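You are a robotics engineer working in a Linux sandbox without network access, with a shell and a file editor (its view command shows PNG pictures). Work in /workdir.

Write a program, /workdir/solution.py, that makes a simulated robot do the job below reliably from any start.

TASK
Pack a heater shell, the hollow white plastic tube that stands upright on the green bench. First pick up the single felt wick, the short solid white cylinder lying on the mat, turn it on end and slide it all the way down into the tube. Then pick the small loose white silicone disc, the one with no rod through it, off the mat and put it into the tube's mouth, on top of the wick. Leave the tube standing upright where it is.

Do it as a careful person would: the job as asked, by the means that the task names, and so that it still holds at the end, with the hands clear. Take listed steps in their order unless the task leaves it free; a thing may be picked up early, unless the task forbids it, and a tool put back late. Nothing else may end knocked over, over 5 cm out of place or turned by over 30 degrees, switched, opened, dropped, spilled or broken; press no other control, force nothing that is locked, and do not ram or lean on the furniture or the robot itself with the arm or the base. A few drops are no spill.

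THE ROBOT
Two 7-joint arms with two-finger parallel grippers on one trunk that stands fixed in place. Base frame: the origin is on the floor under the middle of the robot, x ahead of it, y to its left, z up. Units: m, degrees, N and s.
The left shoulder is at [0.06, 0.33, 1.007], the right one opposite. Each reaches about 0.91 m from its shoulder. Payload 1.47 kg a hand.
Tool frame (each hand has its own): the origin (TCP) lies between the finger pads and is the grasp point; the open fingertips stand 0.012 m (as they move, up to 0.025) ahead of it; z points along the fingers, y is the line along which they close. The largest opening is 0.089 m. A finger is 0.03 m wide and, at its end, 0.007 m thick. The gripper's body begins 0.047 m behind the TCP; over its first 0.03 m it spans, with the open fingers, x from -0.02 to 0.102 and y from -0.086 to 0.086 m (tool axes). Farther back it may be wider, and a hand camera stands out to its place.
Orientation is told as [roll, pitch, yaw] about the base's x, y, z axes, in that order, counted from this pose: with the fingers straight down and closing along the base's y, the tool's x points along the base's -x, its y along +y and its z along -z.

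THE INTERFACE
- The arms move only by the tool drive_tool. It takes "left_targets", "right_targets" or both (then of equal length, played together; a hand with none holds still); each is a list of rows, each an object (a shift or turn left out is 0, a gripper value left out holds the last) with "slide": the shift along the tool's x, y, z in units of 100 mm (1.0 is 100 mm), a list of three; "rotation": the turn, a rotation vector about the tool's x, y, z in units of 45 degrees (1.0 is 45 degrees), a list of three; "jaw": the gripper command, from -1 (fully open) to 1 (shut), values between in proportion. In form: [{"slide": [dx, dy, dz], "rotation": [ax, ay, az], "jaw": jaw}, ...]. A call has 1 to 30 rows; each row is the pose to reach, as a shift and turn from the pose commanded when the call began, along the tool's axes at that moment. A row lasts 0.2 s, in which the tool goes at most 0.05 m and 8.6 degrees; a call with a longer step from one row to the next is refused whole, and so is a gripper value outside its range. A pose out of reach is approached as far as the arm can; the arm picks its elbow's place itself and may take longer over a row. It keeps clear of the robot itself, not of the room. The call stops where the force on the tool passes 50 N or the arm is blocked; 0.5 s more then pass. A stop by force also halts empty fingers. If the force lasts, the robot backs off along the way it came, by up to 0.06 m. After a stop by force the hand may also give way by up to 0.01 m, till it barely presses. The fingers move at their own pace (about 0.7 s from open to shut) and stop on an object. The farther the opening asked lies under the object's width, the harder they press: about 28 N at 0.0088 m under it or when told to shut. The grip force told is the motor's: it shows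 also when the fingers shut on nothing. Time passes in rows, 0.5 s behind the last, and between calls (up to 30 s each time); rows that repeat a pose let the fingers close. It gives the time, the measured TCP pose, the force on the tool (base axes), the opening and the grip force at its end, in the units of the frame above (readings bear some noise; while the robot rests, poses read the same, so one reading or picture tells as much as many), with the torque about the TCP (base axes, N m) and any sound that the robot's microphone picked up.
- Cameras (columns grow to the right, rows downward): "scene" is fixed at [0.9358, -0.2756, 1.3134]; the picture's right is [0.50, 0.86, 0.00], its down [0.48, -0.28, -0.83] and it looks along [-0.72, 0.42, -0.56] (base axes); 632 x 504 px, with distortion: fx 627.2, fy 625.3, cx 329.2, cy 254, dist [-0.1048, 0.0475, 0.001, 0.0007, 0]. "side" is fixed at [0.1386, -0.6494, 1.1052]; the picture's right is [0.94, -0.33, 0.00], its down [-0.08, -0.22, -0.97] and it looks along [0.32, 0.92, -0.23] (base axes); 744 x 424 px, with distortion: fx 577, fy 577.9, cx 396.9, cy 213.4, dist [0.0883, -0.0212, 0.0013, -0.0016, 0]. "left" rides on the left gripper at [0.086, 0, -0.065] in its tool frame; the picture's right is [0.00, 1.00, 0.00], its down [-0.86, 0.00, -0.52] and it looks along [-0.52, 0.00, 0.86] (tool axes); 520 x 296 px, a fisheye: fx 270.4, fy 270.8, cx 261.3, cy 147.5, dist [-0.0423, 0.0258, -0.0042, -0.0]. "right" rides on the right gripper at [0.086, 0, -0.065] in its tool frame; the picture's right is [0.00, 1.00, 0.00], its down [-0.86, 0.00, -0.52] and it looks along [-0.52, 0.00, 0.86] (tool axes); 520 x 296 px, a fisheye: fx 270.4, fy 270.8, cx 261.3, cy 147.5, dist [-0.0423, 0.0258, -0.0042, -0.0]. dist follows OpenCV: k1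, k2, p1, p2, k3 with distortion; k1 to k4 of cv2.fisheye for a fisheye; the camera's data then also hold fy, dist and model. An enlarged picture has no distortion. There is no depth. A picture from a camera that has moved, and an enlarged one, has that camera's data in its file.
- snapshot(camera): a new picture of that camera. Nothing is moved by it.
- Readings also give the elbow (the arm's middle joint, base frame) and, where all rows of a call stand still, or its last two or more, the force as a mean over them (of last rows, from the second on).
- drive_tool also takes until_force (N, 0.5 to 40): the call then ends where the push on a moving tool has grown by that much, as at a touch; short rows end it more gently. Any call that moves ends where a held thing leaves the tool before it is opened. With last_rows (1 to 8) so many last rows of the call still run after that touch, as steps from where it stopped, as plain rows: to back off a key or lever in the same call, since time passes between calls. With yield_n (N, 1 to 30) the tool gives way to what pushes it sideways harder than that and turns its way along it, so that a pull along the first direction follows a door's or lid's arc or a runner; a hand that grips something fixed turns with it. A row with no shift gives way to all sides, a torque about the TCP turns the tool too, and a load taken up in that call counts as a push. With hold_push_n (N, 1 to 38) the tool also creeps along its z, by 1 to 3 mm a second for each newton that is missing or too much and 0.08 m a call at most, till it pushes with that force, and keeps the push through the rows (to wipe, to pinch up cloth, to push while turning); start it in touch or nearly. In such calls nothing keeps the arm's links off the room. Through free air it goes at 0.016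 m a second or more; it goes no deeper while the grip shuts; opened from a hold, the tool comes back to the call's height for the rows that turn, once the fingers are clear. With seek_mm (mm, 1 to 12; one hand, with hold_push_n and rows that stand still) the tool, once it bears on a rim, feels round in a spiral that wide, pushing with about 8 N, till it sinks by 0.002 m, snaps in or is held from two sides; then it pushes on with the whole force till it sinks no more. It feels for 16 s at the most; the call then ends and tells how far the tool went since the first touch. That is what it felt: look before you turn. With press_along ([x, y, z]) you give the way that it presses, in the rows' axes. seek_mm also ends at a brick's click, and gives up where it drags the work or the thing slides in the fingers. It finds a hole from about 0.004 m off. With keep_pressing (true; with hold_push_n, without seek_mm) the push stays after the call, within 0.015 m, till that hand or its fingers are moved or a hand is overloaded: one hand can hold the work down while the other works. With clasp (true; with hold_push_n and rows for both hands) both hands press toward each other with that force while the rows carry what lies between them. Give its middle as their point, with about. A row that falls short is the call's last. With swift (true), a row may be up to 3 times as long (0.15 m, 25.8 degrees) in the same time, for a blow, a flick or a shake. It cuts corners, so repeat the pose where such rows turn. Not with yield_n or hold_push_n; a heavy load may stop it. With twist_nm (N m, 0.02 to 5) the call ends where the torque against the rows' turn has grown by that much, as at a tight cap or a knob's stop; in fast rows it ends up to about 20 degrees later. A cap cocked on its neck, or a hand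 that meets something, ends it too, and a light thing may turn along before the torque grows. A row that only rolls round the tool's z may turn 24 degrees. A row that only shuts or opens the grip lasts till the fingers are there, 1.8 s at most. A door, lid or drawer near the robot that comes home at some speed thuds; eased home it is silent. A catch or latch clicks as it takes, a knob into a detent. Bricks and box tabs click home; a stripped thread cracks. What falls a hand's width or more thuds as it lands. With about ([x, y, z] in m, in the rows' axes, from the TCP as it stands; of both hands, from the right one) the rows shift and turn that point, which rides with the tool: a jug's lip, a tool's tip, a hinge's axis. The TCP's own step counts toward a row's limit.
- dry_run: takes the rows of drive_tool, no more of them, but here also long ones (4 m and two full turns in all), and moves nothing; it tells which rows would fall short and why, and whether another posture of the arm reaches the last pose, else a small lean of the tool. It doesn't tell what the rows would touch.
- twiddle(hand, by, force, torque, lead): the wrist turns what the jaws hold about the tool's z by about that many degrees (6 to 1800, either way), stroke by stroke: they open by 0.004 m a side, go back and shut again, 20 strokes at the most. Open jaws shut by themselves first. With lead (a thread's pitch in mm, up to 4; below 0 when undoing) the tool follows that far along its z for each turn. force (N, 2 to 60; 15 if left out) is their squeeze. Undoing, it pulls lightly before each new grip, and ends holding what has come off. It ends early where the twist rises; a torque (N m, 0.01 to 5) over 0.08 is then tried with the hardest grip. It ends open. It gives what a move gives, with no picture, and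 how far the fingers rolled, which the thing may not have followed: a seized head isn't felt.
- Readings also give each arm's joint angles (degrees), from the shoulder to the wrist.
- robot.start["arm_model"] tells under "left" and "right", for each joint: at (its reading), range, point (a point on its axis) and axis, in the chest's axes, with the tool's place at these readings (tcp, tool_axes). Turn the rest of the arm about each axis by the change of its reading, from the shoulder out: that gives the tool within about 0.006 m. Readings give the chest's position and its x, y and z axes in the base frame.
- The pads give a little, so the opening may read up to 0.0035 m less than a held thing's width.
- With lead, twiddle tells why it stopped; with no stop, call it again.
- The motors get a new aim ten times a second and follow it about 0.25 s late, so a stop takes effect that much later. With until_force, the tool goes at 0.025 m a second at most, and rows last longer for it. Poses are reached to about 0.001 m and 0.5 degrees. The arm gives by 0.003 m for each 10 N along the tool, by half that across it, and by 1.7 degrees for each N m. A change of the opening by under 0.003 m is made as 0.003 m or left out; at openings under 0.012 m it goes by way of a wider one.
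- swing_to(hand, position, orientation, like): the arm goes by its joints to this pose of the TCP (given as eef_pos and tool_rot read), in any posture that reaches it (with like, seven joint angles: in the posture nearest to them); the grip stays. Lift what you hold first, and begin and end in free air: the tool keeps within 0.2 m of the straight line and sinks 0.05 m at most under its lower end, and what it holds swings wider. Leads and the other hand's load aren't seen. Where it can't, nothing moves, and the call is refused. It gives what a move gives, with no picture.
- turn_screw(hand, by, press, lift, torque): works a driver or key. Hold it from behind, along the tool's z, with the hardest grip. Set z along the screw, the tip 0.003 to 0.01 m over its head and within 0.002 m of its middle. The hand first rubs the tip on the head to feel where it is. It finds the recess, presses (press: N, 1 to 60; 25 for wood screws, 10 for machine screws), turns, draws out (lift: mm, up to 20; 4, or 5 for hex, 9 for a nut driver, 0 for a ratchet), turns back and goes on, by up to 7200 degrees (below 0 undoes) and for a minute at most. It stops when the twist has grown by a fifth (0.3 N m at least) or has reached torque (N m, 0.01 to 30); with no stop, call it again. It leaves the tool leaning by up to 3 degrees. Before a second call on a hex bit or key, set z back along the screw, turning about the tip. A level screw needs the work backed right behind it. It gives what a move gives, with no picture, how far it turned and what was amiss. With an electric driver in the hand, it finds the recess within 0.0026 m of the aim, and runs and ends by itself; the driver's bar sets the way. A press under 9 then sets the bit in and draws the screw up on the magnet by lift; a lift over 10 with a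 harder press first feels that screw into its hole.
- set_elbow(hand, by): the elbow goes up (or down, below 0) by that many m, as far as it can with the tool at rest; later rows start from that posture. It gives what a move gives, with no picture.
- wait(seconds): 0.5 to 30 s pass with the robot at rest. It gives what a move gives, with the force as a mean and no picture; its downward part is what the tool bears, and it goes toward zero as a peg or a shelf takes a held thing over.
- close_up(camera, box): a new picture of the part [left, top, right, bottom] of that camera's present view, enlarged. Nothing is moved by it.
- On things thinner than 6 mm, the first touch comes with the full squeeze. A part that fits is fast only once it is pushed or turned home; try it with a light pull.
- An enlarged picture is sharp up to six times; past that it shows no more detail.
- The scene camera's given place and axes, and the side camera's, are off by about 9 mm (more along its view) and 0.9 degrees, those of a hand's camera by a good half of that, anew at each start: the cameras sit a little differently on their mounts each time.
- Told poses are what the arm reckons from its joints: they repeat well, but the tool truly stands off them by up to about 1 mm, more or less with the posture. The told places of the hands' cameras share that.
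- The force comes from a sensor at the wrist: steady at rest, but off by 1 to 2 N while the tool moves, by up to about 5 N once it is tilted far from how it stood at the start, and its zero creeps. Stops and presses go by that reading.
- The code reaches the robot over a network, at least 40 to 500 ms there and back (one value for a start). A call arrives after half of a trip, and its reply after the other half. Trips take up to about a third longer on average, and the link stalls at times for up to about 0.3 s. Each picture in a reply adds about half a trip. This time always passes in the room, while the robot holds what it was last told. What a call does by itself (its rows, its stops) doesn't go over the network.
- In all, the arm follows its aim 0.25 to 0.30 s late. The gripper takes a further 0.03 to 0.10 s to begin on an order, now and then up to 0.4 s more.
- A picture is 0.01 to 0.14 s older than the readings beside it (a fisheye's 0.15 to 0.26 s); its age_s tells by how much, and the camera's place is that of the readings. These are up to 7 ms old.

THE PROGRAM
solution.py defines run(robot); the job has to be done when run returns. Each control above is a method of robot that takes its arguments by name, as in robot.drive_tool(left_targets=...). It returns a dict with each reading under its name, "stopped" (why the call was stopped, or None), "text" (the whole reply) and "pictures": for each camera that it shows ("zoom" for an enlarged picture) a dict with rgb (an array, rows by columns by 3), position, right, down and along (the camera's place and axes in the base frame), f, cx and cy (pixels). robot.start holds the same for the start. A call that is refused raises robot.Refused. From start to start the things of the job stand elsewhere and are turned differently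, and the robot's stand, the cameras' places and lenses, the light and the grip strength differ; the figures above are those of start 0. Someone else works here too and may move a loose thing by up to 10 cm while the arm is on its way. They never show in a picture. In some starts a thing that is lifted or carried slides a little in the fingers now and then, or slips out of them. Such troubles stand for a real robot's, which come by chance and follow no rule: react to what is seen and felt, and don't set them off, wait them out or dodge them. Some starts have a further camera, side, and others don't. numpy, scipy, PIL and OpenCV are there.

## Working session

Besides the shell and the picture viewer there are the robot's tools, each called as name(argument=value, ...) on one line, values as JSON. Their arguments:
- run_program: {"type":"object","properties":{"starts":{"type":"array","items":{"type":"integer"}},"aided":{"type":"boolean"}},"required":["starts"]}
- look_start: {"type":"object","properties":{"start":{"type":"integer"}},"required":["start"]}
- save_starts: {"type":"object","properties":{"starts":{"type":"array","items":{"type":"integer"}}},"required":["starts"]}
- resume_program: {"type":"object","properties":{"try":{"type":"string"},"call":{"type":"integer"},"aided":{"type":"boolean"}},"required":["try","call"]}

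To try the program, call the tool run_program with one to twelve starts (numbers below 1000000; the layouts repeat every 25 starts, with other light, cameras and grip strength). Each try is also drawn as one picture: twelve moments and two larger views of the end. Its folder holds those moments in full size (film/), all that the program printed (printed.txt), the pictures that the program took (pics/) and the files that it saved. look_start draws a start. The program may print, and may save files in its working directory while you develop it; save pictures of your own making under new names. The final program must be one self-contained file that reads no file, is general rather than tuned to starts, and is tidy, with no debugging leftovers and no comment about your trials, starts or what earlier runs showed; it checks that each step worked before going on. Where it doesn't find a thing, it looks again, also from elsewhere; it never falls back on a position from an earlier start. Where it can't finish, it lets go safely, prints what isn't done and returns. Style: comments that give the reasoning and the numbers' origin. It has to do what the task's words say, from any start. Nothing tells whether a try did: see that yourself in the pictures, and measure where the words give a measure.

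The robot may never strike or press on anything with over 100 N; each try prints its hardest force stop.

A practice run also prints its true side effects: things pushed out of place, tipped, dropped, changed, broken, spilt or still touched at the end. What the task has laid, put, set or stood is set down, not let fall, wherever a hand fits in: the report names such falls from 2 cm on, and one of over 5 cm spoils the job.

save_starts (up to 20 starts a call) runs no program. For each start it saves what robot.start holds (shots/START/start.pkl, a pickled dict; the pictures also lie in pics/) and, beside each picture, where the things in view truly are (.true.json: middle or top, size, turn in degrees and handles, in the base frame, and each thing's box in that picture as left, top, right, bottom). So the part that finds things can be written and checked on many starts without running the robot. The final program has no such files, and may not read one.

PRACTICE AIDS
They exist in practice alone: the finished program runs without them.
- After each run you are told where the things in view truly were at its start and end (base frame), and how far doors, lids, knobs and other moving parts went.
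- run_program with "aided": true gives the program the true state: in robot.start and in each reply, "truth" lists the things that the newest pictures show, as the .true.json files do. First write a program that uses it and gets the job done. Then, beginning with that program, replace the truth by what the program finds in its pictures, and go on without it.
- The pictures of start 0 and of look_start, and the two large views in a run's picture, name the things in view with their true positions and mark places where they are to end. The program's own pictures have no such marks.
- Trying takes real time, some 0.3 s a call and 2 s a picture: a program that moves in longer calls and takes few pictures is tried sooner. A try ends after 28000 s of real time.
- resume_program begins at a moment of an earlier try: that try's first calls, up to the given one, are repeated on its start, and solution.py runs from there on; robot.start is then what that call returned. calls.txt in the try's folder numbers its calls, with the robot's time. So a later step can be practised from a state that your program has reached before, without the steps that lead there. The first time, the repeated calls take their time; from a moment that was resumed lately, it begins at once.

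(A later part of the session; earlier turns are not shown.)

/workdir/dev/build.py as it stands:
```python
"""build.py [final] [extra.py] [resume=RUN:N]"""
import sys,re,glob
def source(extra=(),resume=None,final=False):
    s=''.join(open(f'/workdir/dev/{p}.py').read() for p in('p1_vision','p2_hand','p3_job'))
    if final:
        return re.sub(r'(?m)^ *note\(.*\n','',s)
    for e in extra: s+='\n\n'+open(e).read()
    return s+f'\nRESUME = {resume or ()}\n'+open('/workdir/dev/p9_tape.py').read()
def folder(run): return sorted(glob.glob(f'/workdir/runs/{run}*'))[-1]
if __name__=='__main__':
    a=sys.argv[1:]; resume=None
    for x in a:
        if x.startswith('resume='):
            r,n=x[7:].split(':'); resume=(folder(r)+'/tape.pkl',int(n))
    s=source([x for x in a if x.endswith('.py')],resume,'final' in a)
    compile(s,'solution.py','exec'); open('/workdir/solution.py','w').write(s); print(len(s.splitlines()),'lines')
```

run_program(starts=[316,321,340,311,329,332,367,373,385,394,331,358])

```text
start 316: the program ran to its end; ended at 198 s after 142 calls; force stops 0; side effects: none; picture: runs/038_start316/film.png
truly, at the start (base frame, m): fibre wick middle [0.509, 0.014, 0.758], turned 45.0 degrees; first shell bore top [0.615, 0.05, 0.752], turned -45.0 degrees; plastic shell middle [0.615, 0.05, 0.775], turned -45.0 degrees
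truly, at the end (base frame, m): fibre wick middle [0.617, 0.049, 0.77], turned 165.0 degrees; first shell bore top [0.616, 0.05, 0.752], turned -45.0 degrees; silicone disc middle [0.616, 0.049, 0.791], turned -49.0 degrees; top left small parts cabinet drawer middle [0.77, 0.482, 0.984], slid to 0.0 (shut 0.0, open 0.125)
truly, parts that move: top left small parts cabinet drawer slides from 0 (shut) to 125 (open) mm: 0 at the start, 0 to 0 on the way, 0 at the end; middle third small parts cabinet drawer slides from 0 (shut) to 125 (open) mm: 0 at the start, 0 to 0 on the way, 0 at the end; middle second small parts cabinet drawer slides from 0 (shut) to 125 (open) mm: 0 at the start, 0 to 0 on the way, 0 at the end; bottom third small parts cabinet drawer slides from 0 (shut) to 125 (open) mm: 0 at the start, 0 to 0 on the way, 0 at the end; top third small parts cabinet drawer slides from 0 (shut) to 125 (open) mm: 0 at the start, 0 to 0 on the way, 0 at the end; middle right small parts cabinet drawer slides from 0 (shut) to 125 (open) mm: 0 at the start, 0 to 0 on the way, 0 at the end; bottom second small parts cabinet drawer slides from 0 (shut) to 125 (open) mm: 0 at the start, 0 to 0 on the way, 0 at the end; bottom right small parts cabinet drawer slides from 0 (shut) to 125 (open) mm: 0 at the start, 0 to 0 on the way, 0 at the end
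[141] Done: the wick is at the bottom of the tube and the disc lies on it.

start 321: the program ran to its end; ended at 184 s after 127 calls; force stops 0; side effects: none; picture: runs/038_start321/film.png
truly, at the start (base frame, m): fibre wick middle [0.474, -0.021, 0.758], turned 45.0 degrees; first shell bore top [0.58, 0.014, 0.752], turned -45.0 degrees; plastic shell middle [0.58, 0.014, 0.775], turned -45.0 degrees; sleeve tub lid middle [0.672, 0.176, 0.798], turned -44.0 degrees; sleeve tub middle [0.672, 0.176, 0.775], turned -44.0 degrees; plastic shell middle [0.704, 0.415, 0.869], turned 45.0 degrees; top left small parts cabinet drawer middle [0.735, 0.446, 0.984], slid to 0.0 (shut 0.0, open 0.125); plastic shell middle [0.725, 0.437, 0.869], turned 49.0 degrees; top second small parts cabinet drawer middle [0.804, 0.378, 0.984], slid to 0.0 (shut 0.0, open 0.125); middle left small parts cabinet drawer middle [0.735, 0.446, 0.887], slid to 0.0 (shut 0.0, open 0.125)
truly, at the end (base frame, m): fibre wick middle [0.58, 0.015, 0.77], turned 8.0 degrees; first shell bore top [0.58, 0.014, 0.752], turned -45.0 degrees; silicone disc middle [0.58, 0.014, 0.791], turned -74.0 degrees; top left small parts cabinet drawer middle [0.735, 0.446, 0.984], slid to 0.0 (shut 0.0, open 0.125); middle left small parts cabinet drawer middle [0.735, 0.446, 0.887], slid to 0.0 (shut 0.0, open 0.125)
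truly, parts that move: top left small parts cabinet drawer slides from 0 (shut) to 125 (open) mm: 0 at the start, 0 to 0 on the way, 0 at the end; top second small parts cabinet drawer slides from 0 (shut) to 125 (open) mm: 0 at the start, 0 to 0 on the way, 0 at the end; middle left small parts cabinet drawer slides from 0 (shut) to 125 (open) mm: 0 at the start, 0 to 0 on the way, 0 at the end; middle third small parts cabinet drawer slides from 0 (shut) to 125 (open) mm: 0 at the start, 0 to 0 on the way, 0 at the end; bottom third small parts cabinet drawer slides from 0 (shut) to 125 (open) mm: 0 at the start, 0 to 0 on the way, 0 at the end; middle second small parts cabinet drawer slides from 0 (shut) to 125 (open) mm: 0 at the start, 0 to 0 on the way, 0 at the end; middle right small parts cabinet drawer slides from 0 (shut) to 125 (open) mm: 0 at the start, 0 to 0 on the way, 0 at the end; bottom right small parts cabinet drawer slides from 0 (shut) to 125 (open) mm: 0 at the start, 0 to 0 on the way, 0 at the end
[126] Done: the wick is at the bottom of the tube and the disc lies on it.

start 340: the program ran to its end; ended at 161 s after 131 calls; force stops 0; side effects: none; picture: runs/038_start340/film.png
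truly, at the start (base frame, m): fibre wick middle [0.544, -0.021, 0.758], turned 45.0 degrees; first shell bore top [0.651, 0.014, 0.752], turned -45.0 degrees; plastic shell middle [0.651, 0.014, 0.775], turned -45.0 degrees; sleeve tub lid middle [0.743, 0.176, 0.798], turned -44.0 degrees; sleeve tub middle [0.743, 0.176, 0.775], turned -44.0 degrees; plastic shell middle [0.775, 0.415, 0.869], turned 45.0 degrees
truly, at the end (base frame, m): fibre wick middle [0.651, 0.015, 0.77], turned 163.0 degrees; first shell bore top [0.651, 0.014, 0.752], turned -46.0 degrees; silicone disc middle [0.65, 0.014, 0.791], turned 65.0 degrees
truly, parts that move: middle third small parts cabinet drawer slides from 0 (shut) to 125 (open) mm: 0 at the start, 0 to 0 on the way, 0 at the end; bottom third small parts cabinet drawer slides from 0 (shut) to 125 (open) mm: 0 at the start, 0 to 0 on the way, 0 at the end; middle right small parts cabinet drawer slides from 0 (shut) to 125 (open) mm: 0 at the start, 0 to 0 on the way, 0 at the end; middle second small parts cabinet drawer slides from 0 (shut) to 125 (open) mm: 0 at the start, 0 to 0 on the way, 0 at the end; top third small parts cabinet drawer slides from 0 (shut) to 125 (open) mm: 0 at the start, 0 to 0 on the way, 0 at the end; bottom second small parts cabinet drawer slides from 0 (shut) to 125 (open) mm: 0 at the start, 0 to 0 on the way, 0 at the end; bottom right small parts cabinet drawer slides from 0 (shut) to 125 (open) mm: 0 at the start, 0 to 0 on the way, 0 at the end
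[130] Done: the wick is at the bottom of the tube and the disc lies on it.

start 311: the program ran to its end; ended at 174 s after 131 calls; force stops 0; side effects: none; picture: runs/038_start311/film.png
truly, at the start (base frame, m): fibre wick middle [0.509, 0.014, 0.758], turned 45.0 degrees; first shell bore top [0.615, 0.049, 0.752], turned -45.0 degrees; plastic shell middle [0.615, 0.049, 0.775], turned -45.0 degrees; sleeve tub lid middle [0.707, 0.212, 0.798], turned -44.0 degrees
truly, at the end (base frame, m): fibre wick middle [0.616, 0.049, 0.77], turned 175.0 degrees; first shell bore top [0.615, 0.049, 0.752], turned -45.0 degrees; silicone disc middle [0.615, 0.049, 0.791], turned 117.0 degrees; top left small parts cabinet drawer middle [0.771, 0.481, 0.984], slid to 0.0 (shut 0.0, open 0.125)
truly, parts that move: top left small parts cabinet drawer slides from 0 (shut) to 125 (open) mm: 0 at the start, 0 to 0 on the way, 0 at the end; middle third small parts cabinet drawer slides from 0 (shut) to 125 (open) mm: 0 at the start, 0 to 0 on the way, 0 at the end; middle right small parts cabinet drawer slides from 0 (shut) to 125 (open) mm: 0 at the start, 0 to 0 on the way, 0 at the end; bottom third small parts cabinet drawer slides from 0 (shut) to 125 (open) mm: 0 at the start, 0 to 0 on the way, 0 at the end; middle second small parts cabinet drawer slides from 0 (shut) to 125 (open) mm: 0 at the start, 0 to 0 on the way, 0 at the end; top third small parts cabinet drawer slides from 0 (shut) to 125 (open) mm: 0 at the start, 0 to 0 on the way, 0 at the end; bottom second small parts cabinet drawer slides from 0 (shut) to 125 (open) mm: 0 at the start, 0 to 0 on the way, 0 at the end; bottom right small parts cabinet drawer slides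 from 0 (shut) to 125 (open) mm: 0 at the start, 0 to 0 on the way, 0 at the end
[130] Done: the wick is at the bottom of the tube and the disc lies on it.

start 329: the program ran to its end; ended at 166 s after 128 calls; force stops 0; side effects: none; picture: runs/038_start329/film.png
truly, at the start (base frame, m): fibre wick middle [0.509, 0.085, 0.758], turned 45.0 degrees; first shell bore top [0.615, 0.12, 0.752], turned -45.0 degrees; plastic shell middle [0.615, 0.12, 0.775], turned -45.0 degrees; sleeve tub lid middle [0.707, 0.283, 0.798], turned -44.0 degrees; sleeve tub middle [0.707, 0.283, 0.775], turned -44.0 degrees
truly, at the end (base frame, m): fibre wick middle [0.615, 0.121, 0.77], turned 175.0 degrees; first shell bore top [0.615, 0.12, 0.752], turned -45.0 degrees; silicone disc middle [0.615, 0.121, 0.791], turned 23.0 degrees
truly, parts that move: middle third small parts cabinet drawer slides from 0 (shut) to 125 (open) mm: 0 at the start, 0 to 0 on the way, 0 at the end; middle right small parts cabinet drawer slides from 0 (shut) to 125 (open) mm: 0 at the start, 0 to 0 on the way, 0 at the end; bottom third small parts cabinet drawer slides from 0 (shut) to 125 (open) mm: 0 at the start, 0 to 0 on the way, 0 at the end; top third small parts cabinet drawer slides from 0 (shut) to 125 (open) mm: 0 at the start, 0 to 0 on the way, 0 at the end; middle second small parts cabinet drawer slides from 0 (shut) to 125 (open) mm: 0 at the start, 0 to 0 on the way, 0 at the end; bottom second small parts cabinet drawer slides from 0 (shut) to 125 (open) mm: 0 at the start, 0 to 0 on the way, 0 at the end; bottom right small parts cabinet drawer slides from 0 (shut) to 125 (open) mm: 0 at the start, 0 to 0 on the way, 0 at the end
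[127] Done: the wick is at the bottom of the tube and the disc lies on it.

start 332: the program ran to its end; ended at 182 s after 130 calls; force stops 0; side effects: none; picture: runs/038_start332/film.png
truly, at the start (base frame, m): fibre wick middle [0.544, 0.05, 0.758], turned 45.0 degrees; first shell bore top [0.651, 0.085, 0.752], turned -45.0 degrees; silicone disc middle [0.65, 0.138, 0.753], turned -56.0 degrees; plastic shell middle [0.651, 0.085, 0.775], turned -45.0 degrees; sleeve tub lid middle [0.743, 0.247, 0.798], turned -44.0 degrees; sleeve tub middle [0.743, 0.247, 0.775], turned -44.0 degrees
truly, at the end (base frame, m): fibre wick middle [0.65, 0.085, 0.77], turned 170.0 degrees; first shell bore top [0.651, 0.085, 0.752], turned -45.0 degrees; silicone disc middle [0.651, 0.085, 0.791], turned -80.0 degrees
truly, parts that move: middle third small parts cabinet drawer slides from 0 (shut) to 125 (open) mm: 0 at the start, 0 to 0 on the way, 0 at the end; middle right small parts cabinet drawer slides from 0 (shut) to 125 (open) mm: 0 at the start, 0 to 0 on the way, 0 at the end; bottom third small parts cabinet drawer slides from 0 (shut) to 125 (open) mm: 0 at the start, 0 to 0 on the way, 0 at the end; middle second small parts cabinet drawer slides from 0 (shut) to 125 (open) mm: 0 at the start, 0 to 0 on the way, 0 at the end; bottom right small parts cabinet drawer slides from 0 (shut) to 125 (open) mm: 0 at the start, 0 to 0 on the way, 0 at the end; bottom second small parts cabinet drawer slides from 0 (shut) to 125 (open) mm: 0 at the start, 0 to 0 on the way, 0 at the end; top second small parts cabinet drawer slides from 0 (shut) to 125 (open) mm: 0 at the start, 0 to 0 on the way, 0 at the end; bottom left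 small parts cabinet drawer slides from 0 (shut) to 125 (open) mm: 0 at the start, 0 to 0 on the way, 0 at the end
[129] Done: the wick is at the bottom of the tube and the disc lies on it.

start 367: the program ran to its end; ended at 309 s after 202 calls; force stops 0; side effects: none; picture: runs/038_start367/film.png
truly, at the start (base frame, m): fibre wick middle [0.509, 0.085, 0.758], turned 45.0 degrees; first shell bore top [0.615, 0.12, 0.752], turned -45.0 degrees; plastic shell middle [0.615, 0.12, 0.775], turned -45.0 degrees
truly, at the end (base frame, m): fibre wick middle [0.615, 0.12, 0.77], turned 158.0 degrees; first shell bore top [0.615, 0.12, 0.752], turned -45.0 degrees; silicone disc middle [0.616, 0.121, 0.791], turned -87.0 degrees
truly, parts that move: middle third small parts cabinet drawer slides from 0 (shut) to 125 (open) mm: 0 at the start, 0 to 0 on the way, 0 at the end; middle right small parts cabinet drawer slides from 0 (shut) to 125 (open) mm: 0 at the start, 0 to 0 on the way, 0 at the end; bottom third small parts cabinet drawer slides from 0 (shut) to 125 (open) mm: 0 at the start, 0 to 0 on the way, 0 at the end; top third small parts cabinet drawer slides from 0 (shut) to 125 (open) mm: 0 at the start, 0 to 0 on the way, 0 at the end; middle second small parts cabinet drawer slides from 0 (shut) to 125 (open) mm: 0 at the start, 0 to 0 on the way, 0 at the end; bottom right small parts cabinet drawer slides from 0 (shut) to 125 (open) mm: 0 at the start, 0 to 0 on the way, 0 at the end; bottom second small parts cabinet drawer slides from 0 (shut) to 125 (open) mm: 0 at the start, 0 to 0 on the way, 0 at the end; top right small parts cabinet drawer slides from 0 (shut) to 125 (open) mm: 0 at the start, 0 to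 0 on the way, 0 at the end
[47] While packing the wick: the right arm stopped: stopped in row 2 (right hand): the held thing left the tool; the commanded pose is now the measured one
[201] Done: the wick is at the bottom of the tube and the disc lies on it.

start 373: the program ran to its end; ended at 173 s after 133 calls; force stops 0; side effects: none; picture: runs/038_start373/film.png
truly, at the start (base frame, m): fibre wick middle [0.474, -0.021, 0.758], turned 45.0 degrees; first shell bore top [0.58, 0.014, 0.752], turned -45.0 degrees; plastic shell middle [0.58, 0.014, 0.775], turned -45.0 degrees; sleeve tub lid middle [0.672, 0.176, 0.798], turned -44.0 degrees; sleeve tub middle [0.672, 0.176, 0.775], turned -44.0 degrees; plastic shell middle [0.704, 0.415, 0.869], turned 45.0 degrees; top left small parts cabinet drawer middle [0.735, 0.446, 0.984], slid to 0.0 (shut 0.0, open 0.125); plastic shell middle [0.725, 0.437, 0.869], turned 49.0 degrees; top second small parts cabinet drawer middle [0.804, 0.378, 0.984], slid to 0.0 (shut 0.0, open 0.125); middle left small parts cabinet drawer middle [0.735, 0.446, 0.887], slid to 0.0 (shut 0.0, open 0.125); middle second small parts cabinet drawer middle [0.804, 0.378, 0.887], slid to 0.0 (shut 0.0, open 0.125)
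truly, at the end (base frame, m): fibre wick middle [0.579, 0.015, 0.77], turned 162.0 degrees; first shell bore top [0.58, 0.014, 0.752], turned -45.0 degrees; silicone disc middle [0.58, 0.014, 0.791], turned 12.0 degrees; top left small parts cabinet drawer middle [0.735, 0.446, 0.984], slid to 0.0 (shut 0.0, open 0.125); plastic shell middle [0.704, 0.415, 0.869], turned 45.0 degrees; plastic shell middle [0.725, 0.437, 0.869], turned 49.0 degrees; middle left small parts cabinet drawer middle [0.735, 0.446, 0.887], slid to 0.0 (shut 0.0, open 0.125)
truly, parts that move: top left small parts cabinet drawer slides from 0 (shut) to 125 (open) mm: 0 at the start, 0 to 0 on the way, 0 at the end; top second small parts cabinet drawer slides from 0 (shut) to 125 (open) mm: 0 at the start, 0 to 0 on the way, 0 at the end; middle left small parts cabinet drawer slides from 0 (shut) to 125 (open) mm: 0 at the start, 0 to 0 on the way, 0 at the end; middle second small parts cabinet drawer slides from 0 (shut) to 125 (open) mm: 0 at the start, 0 to 0 on the way, 0 at the end; middle third small parts cabinet drawer slides from 0 (shut) to 125 (open) mm: 0 at the start, 0 to 0 on the way, 0 at the end; bottom third small parts cabinet drawer slides from 0 (shut) to 125 (open) mm: 0 at the start, 0 to 0 on the way, 0 at the end; middle right small parts cabinet drawer slides from 0 (shut) to 125 (open) mm: 0 at the start, 0 to 0 on the way, 0 at the end; bottom right small parts cabinet drawer slides from 0 (shut) to 125 (open) mm: 0 at the start, 0 to 0 on the way, 0 at the end
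[132] Done: the wick is at the bottom of the tube and the disc lies on it.

start 385: the program ran to its end; ended at 168 s after 128 calls; force stops 0; side effects: none; picture: runs/038_start385/film.png
truly, at the start (base frame, m): fibre wick middle [0.509, 0.014, 0.758], turned 45.0 degrees; first shell bore top [0.615, 0.049, 0.752], turned -45.0 degrees; plastic shell middle [0.615, 0.049, 0.775], turned -45.0 degrees; sleeve tub lid middle [0.707, 0.212, 0.798], turned -44.0 degrees; sleeve tub middle [0.707, 0.212, 0.775], turned -44.0 degrees; plastic shell middle [0.74, 0.45, 0.869], turned 45.0 degrees
truly, at the end (base frame, m): fibre wick middle [0.615, 0.05, 0.77], turned 170.0 degrees; first shell bore top [0.615, 0.049, 0.752], turned -45.0 degrees; silicone disc middle [0.615, 0.05, 0.791], turned 47.0 degrees; top left small parts cabinet drawer middle [0.771, 0.481, 0.984], slid to 0.0 (shut 0.0, open 0.125)
truly, parts that move: top left small parts cabinet drawer slides from 0 (shut) to 125 (open) mm: 0 at the start, 0 to 0 on the way, 0 at the end; middle third small parts cabinet drawer slides from 0 (shut) to 125 (open) mm: 0 at the start, 0 to 0 on the way, 0 at the end; bottom third small parts cabinet drawer slides from 0 (shut) to 125 (open) mm: 0 at the start, 0 to 0 on the way, 0 at the end; middle right small parts cabinet drawer slides from 0 (shut) to 125 (open) mm: 0 at the start, 0 to 0 on the way, 0 at the end; middle second small parts cabinet drawer slides from 0 (shut) to 125 (open) mm: 0 at the start, 0 to 0 on the way, 0 at the end; top third small parts cabinet drawer slides from 0 (shut) to 125 (open) mm: 0 at the start, 0 to 0 on the way, 0 at the end; bottom second small parts cabinet drawer slides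 from 0 (shut) to 125 (open) mm: 0 at the start, 0 to 0 on the way, 0 at the end; bottom right small parts cabinet drawer slides from 0 (shut) to 125 (open) mm: 0 at the start, 0 to 0 on the way, 0 at the end
[127] Done: the wick is at the bottom of the tube and the disc lies on it.

start 394: the program ran to its end; ended at 220 s after 153 calls; force stops 0; side effects: none; picture: runs/038_start394/film.png
truly, at the start (base frame, m): fibre wick middle [0.509, 0.014, 0.758], turned 45.0 degrees; first shell bore top [0.615, 0.05, 0.752], turned -45.0 degrees; silicone disc middle [0.556, -0.062, 0.753], turned 108.0 degrees; plastic shell middle [0.615, 0.05, 0.775], turned -45.0 degrees; sleeve tub lid middle [0.707, 0.212, 0.798], turned -44.0 degrees; sleeve tub middle [0.707, 0.212, 0.775], turned -44.0 degrees; plastic shell middle [0.739, 0.451, 0.869], turned 45.0 degrees
truly, at the end (base frame, m): fibre wick middle [0.615, 0.051, 0.77], turned 6.0 degrees; first shell bore top [0.615, 0.051, 0.752], turned -45.0 degrees; silicone disc middle [0.615, 0.051, 0.791], turned 109.0 degrees; top left small parts cabinet drawer middle [0.77, 0.482, 0.984], slid to 0.0 (shut 0.0, open 0.125)
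truly, parts that move: top left small parts cabinet drawer slides from 0 (shut) to 125 (open) mm: 0 at the start, 0 to 0 on the way, 0 at the end; middle third small parts cabinet drawer slides from 0 (shut) to 125 (open) mm: 0 at the start, 0 to 0 on the way, 0 at the end; middle right small parts cabinet drawer slides from 0 (shut) to 125 (open) mm: 0 at the start, 0 to 0 on the way, 0 at the end; bottom third small parts cabinet drawer slides from 0 (shut) to 125 (open) mm: 0 at the start, 0 to 0 on the way, 0 at the end; middle second small parts cabinet drawer slides from 0 (shut) to 125 (open) mm: 0 at the start, 0 to 0 on the way, 0 at the end; top third small parts cabinet drawer slides from 0 (shut) to 125 (open) mm: 0 at the start, 0 to 0 on the way, 0 at the end; bottom right small parts cabinet drawer slides from 0 (shut) to 125 (open) mm: 0 at the start, 0 to 0 on the way, 0 at the end; bottom second small parts cabinet drawer slides from 0 (shut) to 125 (open) mm: 0 at the start, 0 to 0 on the way, 0 at the end
[152] Done: the wick is at the bottom of the tube and the disc lies on it.

start 331: the program ran to its end; ended at 186 s after 135 calls; force stops 0; side effects: none; picture: runs/038_start331/film.png
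truly, at the start (base frame, m): fibre wick middle [0.474, 0.05, 0.758], turned 45.0 degrees; first shell bore top [0.58, 0.085, 0.752], turned -45.0 degrees; plastic shell middle [0.58, 0.085, 0.775], turned -45.0 degrees; sleeve tub lid middle [0.672, 0.247, 0.798], turned -44.0 degrees; sleeve tub middle [0.672, 0.247, 0.775], turned -44.0 degrees
truly, at the end (base frame, m): fibre wick middle [0.58, 0.085, 0.77], turned 174.0 degrees; first shell bore top [0.58, 0.085, 0.752], turned -45.0 degrees; silicone disc middle [0.58, 0.085, 0.791], turned -25.0 degrees; top left small parts cabinet drawer middle [0.735, 0.517, 0.984], slid to 0.0 (shut 0.0, open 0.125); plastic shell middle [0.704, 0.486, 0.869], turned 45.0 degrees
truly, parts that move: top left small parts cabinet drawer slides from 0 (shut) to 125 (open) mm: 0 at the start, 0 to 0 on the way, 0 at the end; middle third small parts cabinet drawer slides from 0 (shut) to 125 (open) mm: 0 at the start, 0 to 0 on the way, 0 at the end; bottom third small parts cabinet drawer slides from 0 (shut) to 125 (open) mm: 0 at the start, 0 to 0 on the way, 0 at the end; middle right small parts cabinet drawer slides from 0 (shut) to 125 (open) mm: 0 at the start, 0 to 0 on the way, 0 at the end; middle second small parts cabinet drawer slides from 0 (shut) to 125 (open) mm: 0 at the start, 0 to 0 on the way, 0 at the end; bottom right small parts cabinet drawer slides from 0 (shut) to 125 (open) mm: 0 at the start, 0 to 0 on the way, 0 at the end; top right small parts cabinet drawer slides from 0 (shut) to 125 (open) mm: 0 at the start, 0 to 0 on the way, 0 at the end; top third small parts cabinet drawer slides from 0 (shut) to 125 (open) mm: 0 at the start, 0 to 0 on the way, 0 at the end
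[134] Done: the wick is at the bottom of the tube and the disc lies on it.

start 358: the program ran to its end; ended at 181 s after 144 calls; force stops 0; side effects: none; picture: runs/038_start358/film.png
truly, at the start (base frame, m): fibre wick middle [0.509, 0.014, 0.758], turned 45.0 degrees; first shell bore top [0.615, 0.049, 0.752], turned -45.0 degrees; plastic shell middle [0.615, 0.049, 0.775], turned -45.0 degrees
truly, at the end (base frame, m): fibre wick middle [0.616, 0.05, 0.77], turned 172.0 degrees; first shell bore top [0.615, 0.05, 0.752], turned -45.0 degrees; silicone disc middle [0.615, 0.049, 0.791], turned -77.0 degrees; top left small parts cabinet drawer middle [0.771, 0.481, 0.984], slid to 0.0 (shut 0.0, open 0.125)
truly, parts that move: top left small parts cabinet drawer slides from 0 (shut) to 125 (open) mm: 0 at the start, 0 to 0 on the way, 0 at the end; middle third small parts cabinet drawer slides from 0 (shut) to 125 (open) mm: 0 at the start, 0 to 0 on the way, 0 at the end; bottom third small parts cabinet drawer slides from 0 (shut) to 125 (open) mm: 0 at the start, 0 to 0 on the way, 0 at the end; middle right small parts cabinet drawer slides from 0 (shut) to 125 (open) mm: 0 at the start, 0 to 0 on the way, 0 at the end; middle second small parts cabinet drawer slides from 0 (shut) to 125 (open) mm: 0 at the start, 0 to 0 on the way, 0 at the end; top third small parts cabinet drawer slides from 0 (shut) to 125 (open) mm: 0 at the start, 0 to 0 on the way, 0 at the end; bottom right small parts cabinet drawer slides from 0 (shut) to 125 (open) mm: 0 at the start, 0 to 0 on the way, 0 at the end; bottom second small parts cabinet drawer slides from 0 (shut) to 125 (open) mm: 0 at the start, 0 to 0 on the way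, 0 at the end
[143] Done: the wick is at the bottom of the tube and the disc lies on it.
```

```bash
cd /workdir; for d in runs/038_*; do echo "== $d"; grep -E "entered|shallow" $d/log.txt | cut -c1-120; done; echo; awk '/gripped/{f=1} f{print; n++} n>22{exit}' runs/038_start367/log.txt | cut -c1-130; python3 dev/build.py final; awk 'length>120' solution.py; sed -n '/    def over(self/,/    def look_in/p;/    def set_down/,$p' solution.py
```

```text
== runs/038_start311
[73] entered 20.19 of 21.26 None off 0.76 [0.2, 0.1, 0.1] squeeze 6.3 6.1
[121] entered 0.74 of 0.86 None off 0.28 [0.3, 0.2, 0.4] squeeze 7.7 8.1
[122] shallow, off 0.29
== runs/038_start316
[67] entered 19.59 of 21.73 None off 0.52 [0.0, 0.5, 0.3] squeeze 6.5 6.4
[117] entered -0.01 of 1.16 None off 0.32 [-0.4, 0.5, 2.0] squeeze 11.4 10.4
[118] shallow, off 0.68
[132] entered 0.31 of 1.08 None off 0.26 [-0.2, 0.4, 0.6] squeeze 10.8 10.6
[133] shallow, off 0.16
== runs/038_start321
[68] entered 18.87 of 21.24 None off 0.62 [0.1, 0.0, 0.4] squeeze 5.8 5.2
[118] entered 0.5 of 0.77 None off 0.24 [0.3, -0.2, 2.9] squeeze 8.1 16.9
== runs/038_start329
[68] entered 19.59 of 21.93 None off 0.56 [0.2, -0.1, 0.1] squeeze 6.0 6.0
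[118] entered 0.3 of 0.98 None off 0.11 [-0.2, 0.3, -0.2] squeeze 7.3 7.6
[119] shallow, off 0.34
== runs/038_start331
[73] entered 19.41 of 21.54 None off 1.57 [0.2, -0.8, 0.6] squeeze 5.3 6.3
[125] entered 0.85 of 1.19 None off 0.27 [0.1, -0.5, 0.5] squeeze 7.8 8.0
[126] shallow, off 0.37
== runs/038_start332
[68] entered 20.09 of 22.03 None off 0.23 [-0.9, -0.7, 0.4] squeeze 6.4 6.7
[120] entered 0.7 of 0.99 None off 0.45 [-0.4, -0.4, 0.7] squeeze 8.1 9.3
[121] shallow, off 0.43
== runs/038_start340
[71] entered 21.16 of 23.04 None off 0.63 [0.0, -0.3, 0.2] squeeze 6.4 6.8
[121] entered 0.82 of 1.27 None off 0.16 [-0.1, 0.1, 0.3] squeeze 10.0 10.2
[122] shallow, off 0.38
== runs/038_start358
[70] entered -1.11 of 21.52 None off 0.68 [-0.1, 0.2, 0.4] squeeze 7.6 6.8
[81] entered 19.32 of 21.62 None off 0.58 [0.0, 0.4, 0.3] squeeze 7.2 7.2
[135] entered 0.59 of 1.3 None off 0.14 [0.4, 0.3, 2.7] squeeze 10.8 16.0
== runs/038_start367
[115] entered 20.67 of 21.76 None off 0.91 [0.2, -0.8, 1.2] squeeze 6.2 6.7
[192] entered 0.58 of 0.91 None off 0.5 [-0.4, 0.4, -0.2] squeeze 12.5 11.2
[193] shallow, off 0.33
== runs/038_start373
[67] entered 20.15 of 21.62 None off 0.91 [1.0, 0.7, 1.0] squeeze 5.5 5.2
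[123] entered 0.35 of 0.93 None off 0.13 [0.4, 0.5, 0.1] squeeze 8.3 8.9
[124] shallow, off 0.41
== runs/038_start385
[67] entered 21.06 of 23.54 None off 0.68 [-0.3, 0.1, 0.1] squeeze 4.8 5.5
[119] entered 0.99 of 1.69 None off 0.18 [-0.4, -0.5, 2.6] squeeze 7.7 16.5
== runs/038_start394
[70] entered 16.1 of 21.01 None off 1.83 [-0.1, 0.0, -0.9] squeeze 5.7 5.4
[122] entered 0.57 of 1.35 None off 0.62 [-0.2, 0.1, 0.6] squeeze 8.0 8.6
[123] shallow, off 0.52
[133] entered 0.04 of 1.3 None off 0.19 [0.3, -0.5, 2.3] squeeze 8.4 7.9
[134] shallow, off 0.84
[144] entered 1.11 of 1.26 None off 0.18 [-0.1, -0.1, 0.5] squeeze 7.8 8.1

[46] gripped 12.1 10.6
[46] held [-19.38, 0.0, 21.37] 83.2
[47] >>> While packing the wick: the right arm stopped: stopped in row 2 (right hand): the held thing left the tool; the commanded
[56] measure tube [615.19, 120.52, 799.48] [-0.0, -0.0, 1.0] 1.0
[57] seated wick [0.22, -0.15, 1.55] 2.42 0.0
[61] measure tube [615.02, 120.27, 799.59] [-0.0, 0.0, 1.0] 0.98
[62] seated wick [0.01, -0.22, 1.23] 1.89 0.0
[66] measure tube [614.83, 120.4, 800.07] [0.0, 0.01, 1.0] 1.0
[67] seated wick [-0.14, 0.26, 1.78] 2.45 0.0
[71] measure tube [615.22, 120.53, 799.79] [-0.0, -0.0, 1.0] 0.99
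[72] seated wick [0.21, -0.14, 1.9] 2.39 0.0
[76] measure wick [509.85, 84.87, 757.53] [-0.7, 0.71, -0.01] 0.99
[82] measure wick [509.49, 84.94, 757.75] [-0.7, 0.71, -0.01] 1.0
[82] grip right [-45.56, -7.0] 2.59
[86] measure wick [508.89, 85.37, 758.53] [-0.7, 0.71, -0.0] 1.0
[89] floor -0.24
[92] measure wick [508.93, 85.86, 758.53] [-0.7, 0.71, -0.0] 0.89
[92] misjudged [0.0, 0.0, -0.26]
[94] settle [-0.1, -0.24, 0.2]
[95] gripped 13.9 7.6
[95] held [-19.37, -0.0, 21.99] 82.9
[100] in hand [-19.44, -0.36, 21.56] 82.58 0.85
[101] rim [0.55, 0.66, 0.41] 0.93 part at [6.45, -101.48, 17.51]
1100 lines
    def over(self, part, gap, back=0.0):
        return over_mouth(self.hand, part, self.held, self.rim(), gap, back)

    def approach(self, part):
        """Carries the held part to the tube. From some way back both show whole, against the mat."""
        for last_try in (False, False, True):
            self.hand.travel(self.over(part, 18 * MM, 0.10 if upright_lean(self.held) > 45 else 0.05))
            self.see_held(part)
            if self.see_rim(part, 15 * MM):
                self.hand.go(self.over(part, 18 * MM))
                return
            if not last_try:
                self.find(TUBE)
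        raise Trouble("the tube does not show from the hand")

    def descend(self, part):
        """Centres the part, then lowers it until the fingers nearly meet the rim. Returns whether it has gone in.

        If it catches on the rim instead, that is felt, or else it slides or tips in the fingers, which is seen."""
        hand = self.hand
        # The bore leaves 0.6 mm all round.
        for _ in range(3):
            hand.settle(self.over(part, 3 * MM), 0.35 * MM)
            self.see_held(part)
            if self.off_centre() < 0.5 * MM:
                break
        free = np.concatenate(hand.fingers())[:, 2].min() - (hand.tool * self.held).p[2] + part.length / 2
        if free < 0:
            raise Trouble(f"the {part.name} does not stand out of the fingers")
        squeeze = hand.squeeze
        hand.feel(self.over(part, -0.9 * free))
        self.see_held(part)
        entered = self.rim()[2] - (hand.tool * self.held).at(part.rings[0])[:, 2].max()
        if free > 3 * MM or entered > 1 * MM:
            return entered > 0.3 * free
        # The grip force, steady to 1 N, rises once the fingers meet the stiff rim; so the part has passed it.
        if hand.squeeze > squeeze + 3:
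            return True
        # Heights are seen to half a millimetre only, so a shallow entry counts only if the part is seen centred.
        # By now the part hides most of the rim, and the hand shades the rest.
        self.see_rim(part, 1.5 * MM, 0.35)
        return entered > 0 and self.off_centre() < 0.5 * MM

    def insert(self, part):
        """Starts the held part in the mouth, as deep as the fingers allow, and lets it slide the rest of the way."""
        hand, lowest = self.hand, None
        self.approach(part)
        for descents_left in range(6, -1, -1):
            # Part and rim are measured from one pose, so that the errors of arm and camera drop out.
            hand.go(self.over(part, 12 * MM))
            self.see_held(part)
            if not self.see_rim(part, 4 * MM):
                if not lowest:
                    raise Trouble("the tube's mouth does not show")
                # The light tube can catch at the fingertips and come up with them. They only reach its rim
                # with the part inside, so the tube is set back and all is let go of.
                print("The tube seems to have come up with the hand; it is set down again.")
                hand.feel(lowest)
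                break
            if not descents_left:
                raise Trouble(f"the {part.name} does not go in")
            if self.descend(part):
                break
            lowest = hand.tool
        hand.open(2 * part.radius + 8 * MM)
        self.held = None
        hand.go(hand.aim.moved(UP * 0.03), step=0.01)

    def look_in(self, part):
    def set_down(self, part):
        """Sets what is still held down on the mat, and lets go of it."""
        hand = self.hand
        if self.held and hand.holds(part):
            hand.travel(self.put_back.moved(UP * 0.02))
            hand.feel(self.put_back.moved(-UP * 2 * MM), step=2 * MM)
            hand.open(2 * part.radius + SLACK)
        self.held = None

    def pack(self, part):
        """Puts one part into the tube. Returns whether it was then seen in its place."""
        searches = 0
        for attempts_left in range(ATTEMPTS, -1, -1):
            try:
                if self.hand:
                    self.set_down(part)
                    self.hand.go(self.hand.raised(self.hand.aim))
                if searches == SEARCHES:
                    break
                # Also after a mishap: a part that has slipped out over the mouth may well have gone in.
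                inside = part in self.lifted and self.look_in(part)
                if inside and level(inside):
                    return True
                if not attempts_left:
                    break
                self.rim()
                pose = inside or self.find(part)
                if part is DISC and not level(pose):
                    self.lay_flat(pose)
                else:
                    self.pick(part, pose)
                    self.insert(part)
            except (Trouble, self.refused) as trouble:
                print(f"While packing the {part.name}: {trouble}")
                searches += isinstance(trouble, Lost)
        return False


def run(robot):
    job = Job(robot)
    if not job.pack(WICK):
        print("Not done: the wick is not seen at the bottom of the tube, so the disc is left where it lies.")
    elif not job.pack(DISC):
        print("Not done: the wick has gone in, but the disc is not seen lying on it in the upright tube.")
    else:
        print("Done: the wick is at the bottom of the tube and the disc lies on it.")
    try:
        if job.hand:
            job.hand.park()
    except (Trouble, robot.Refused) as trouble:
        print(f"The hand is not parked: {trouble}")
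```

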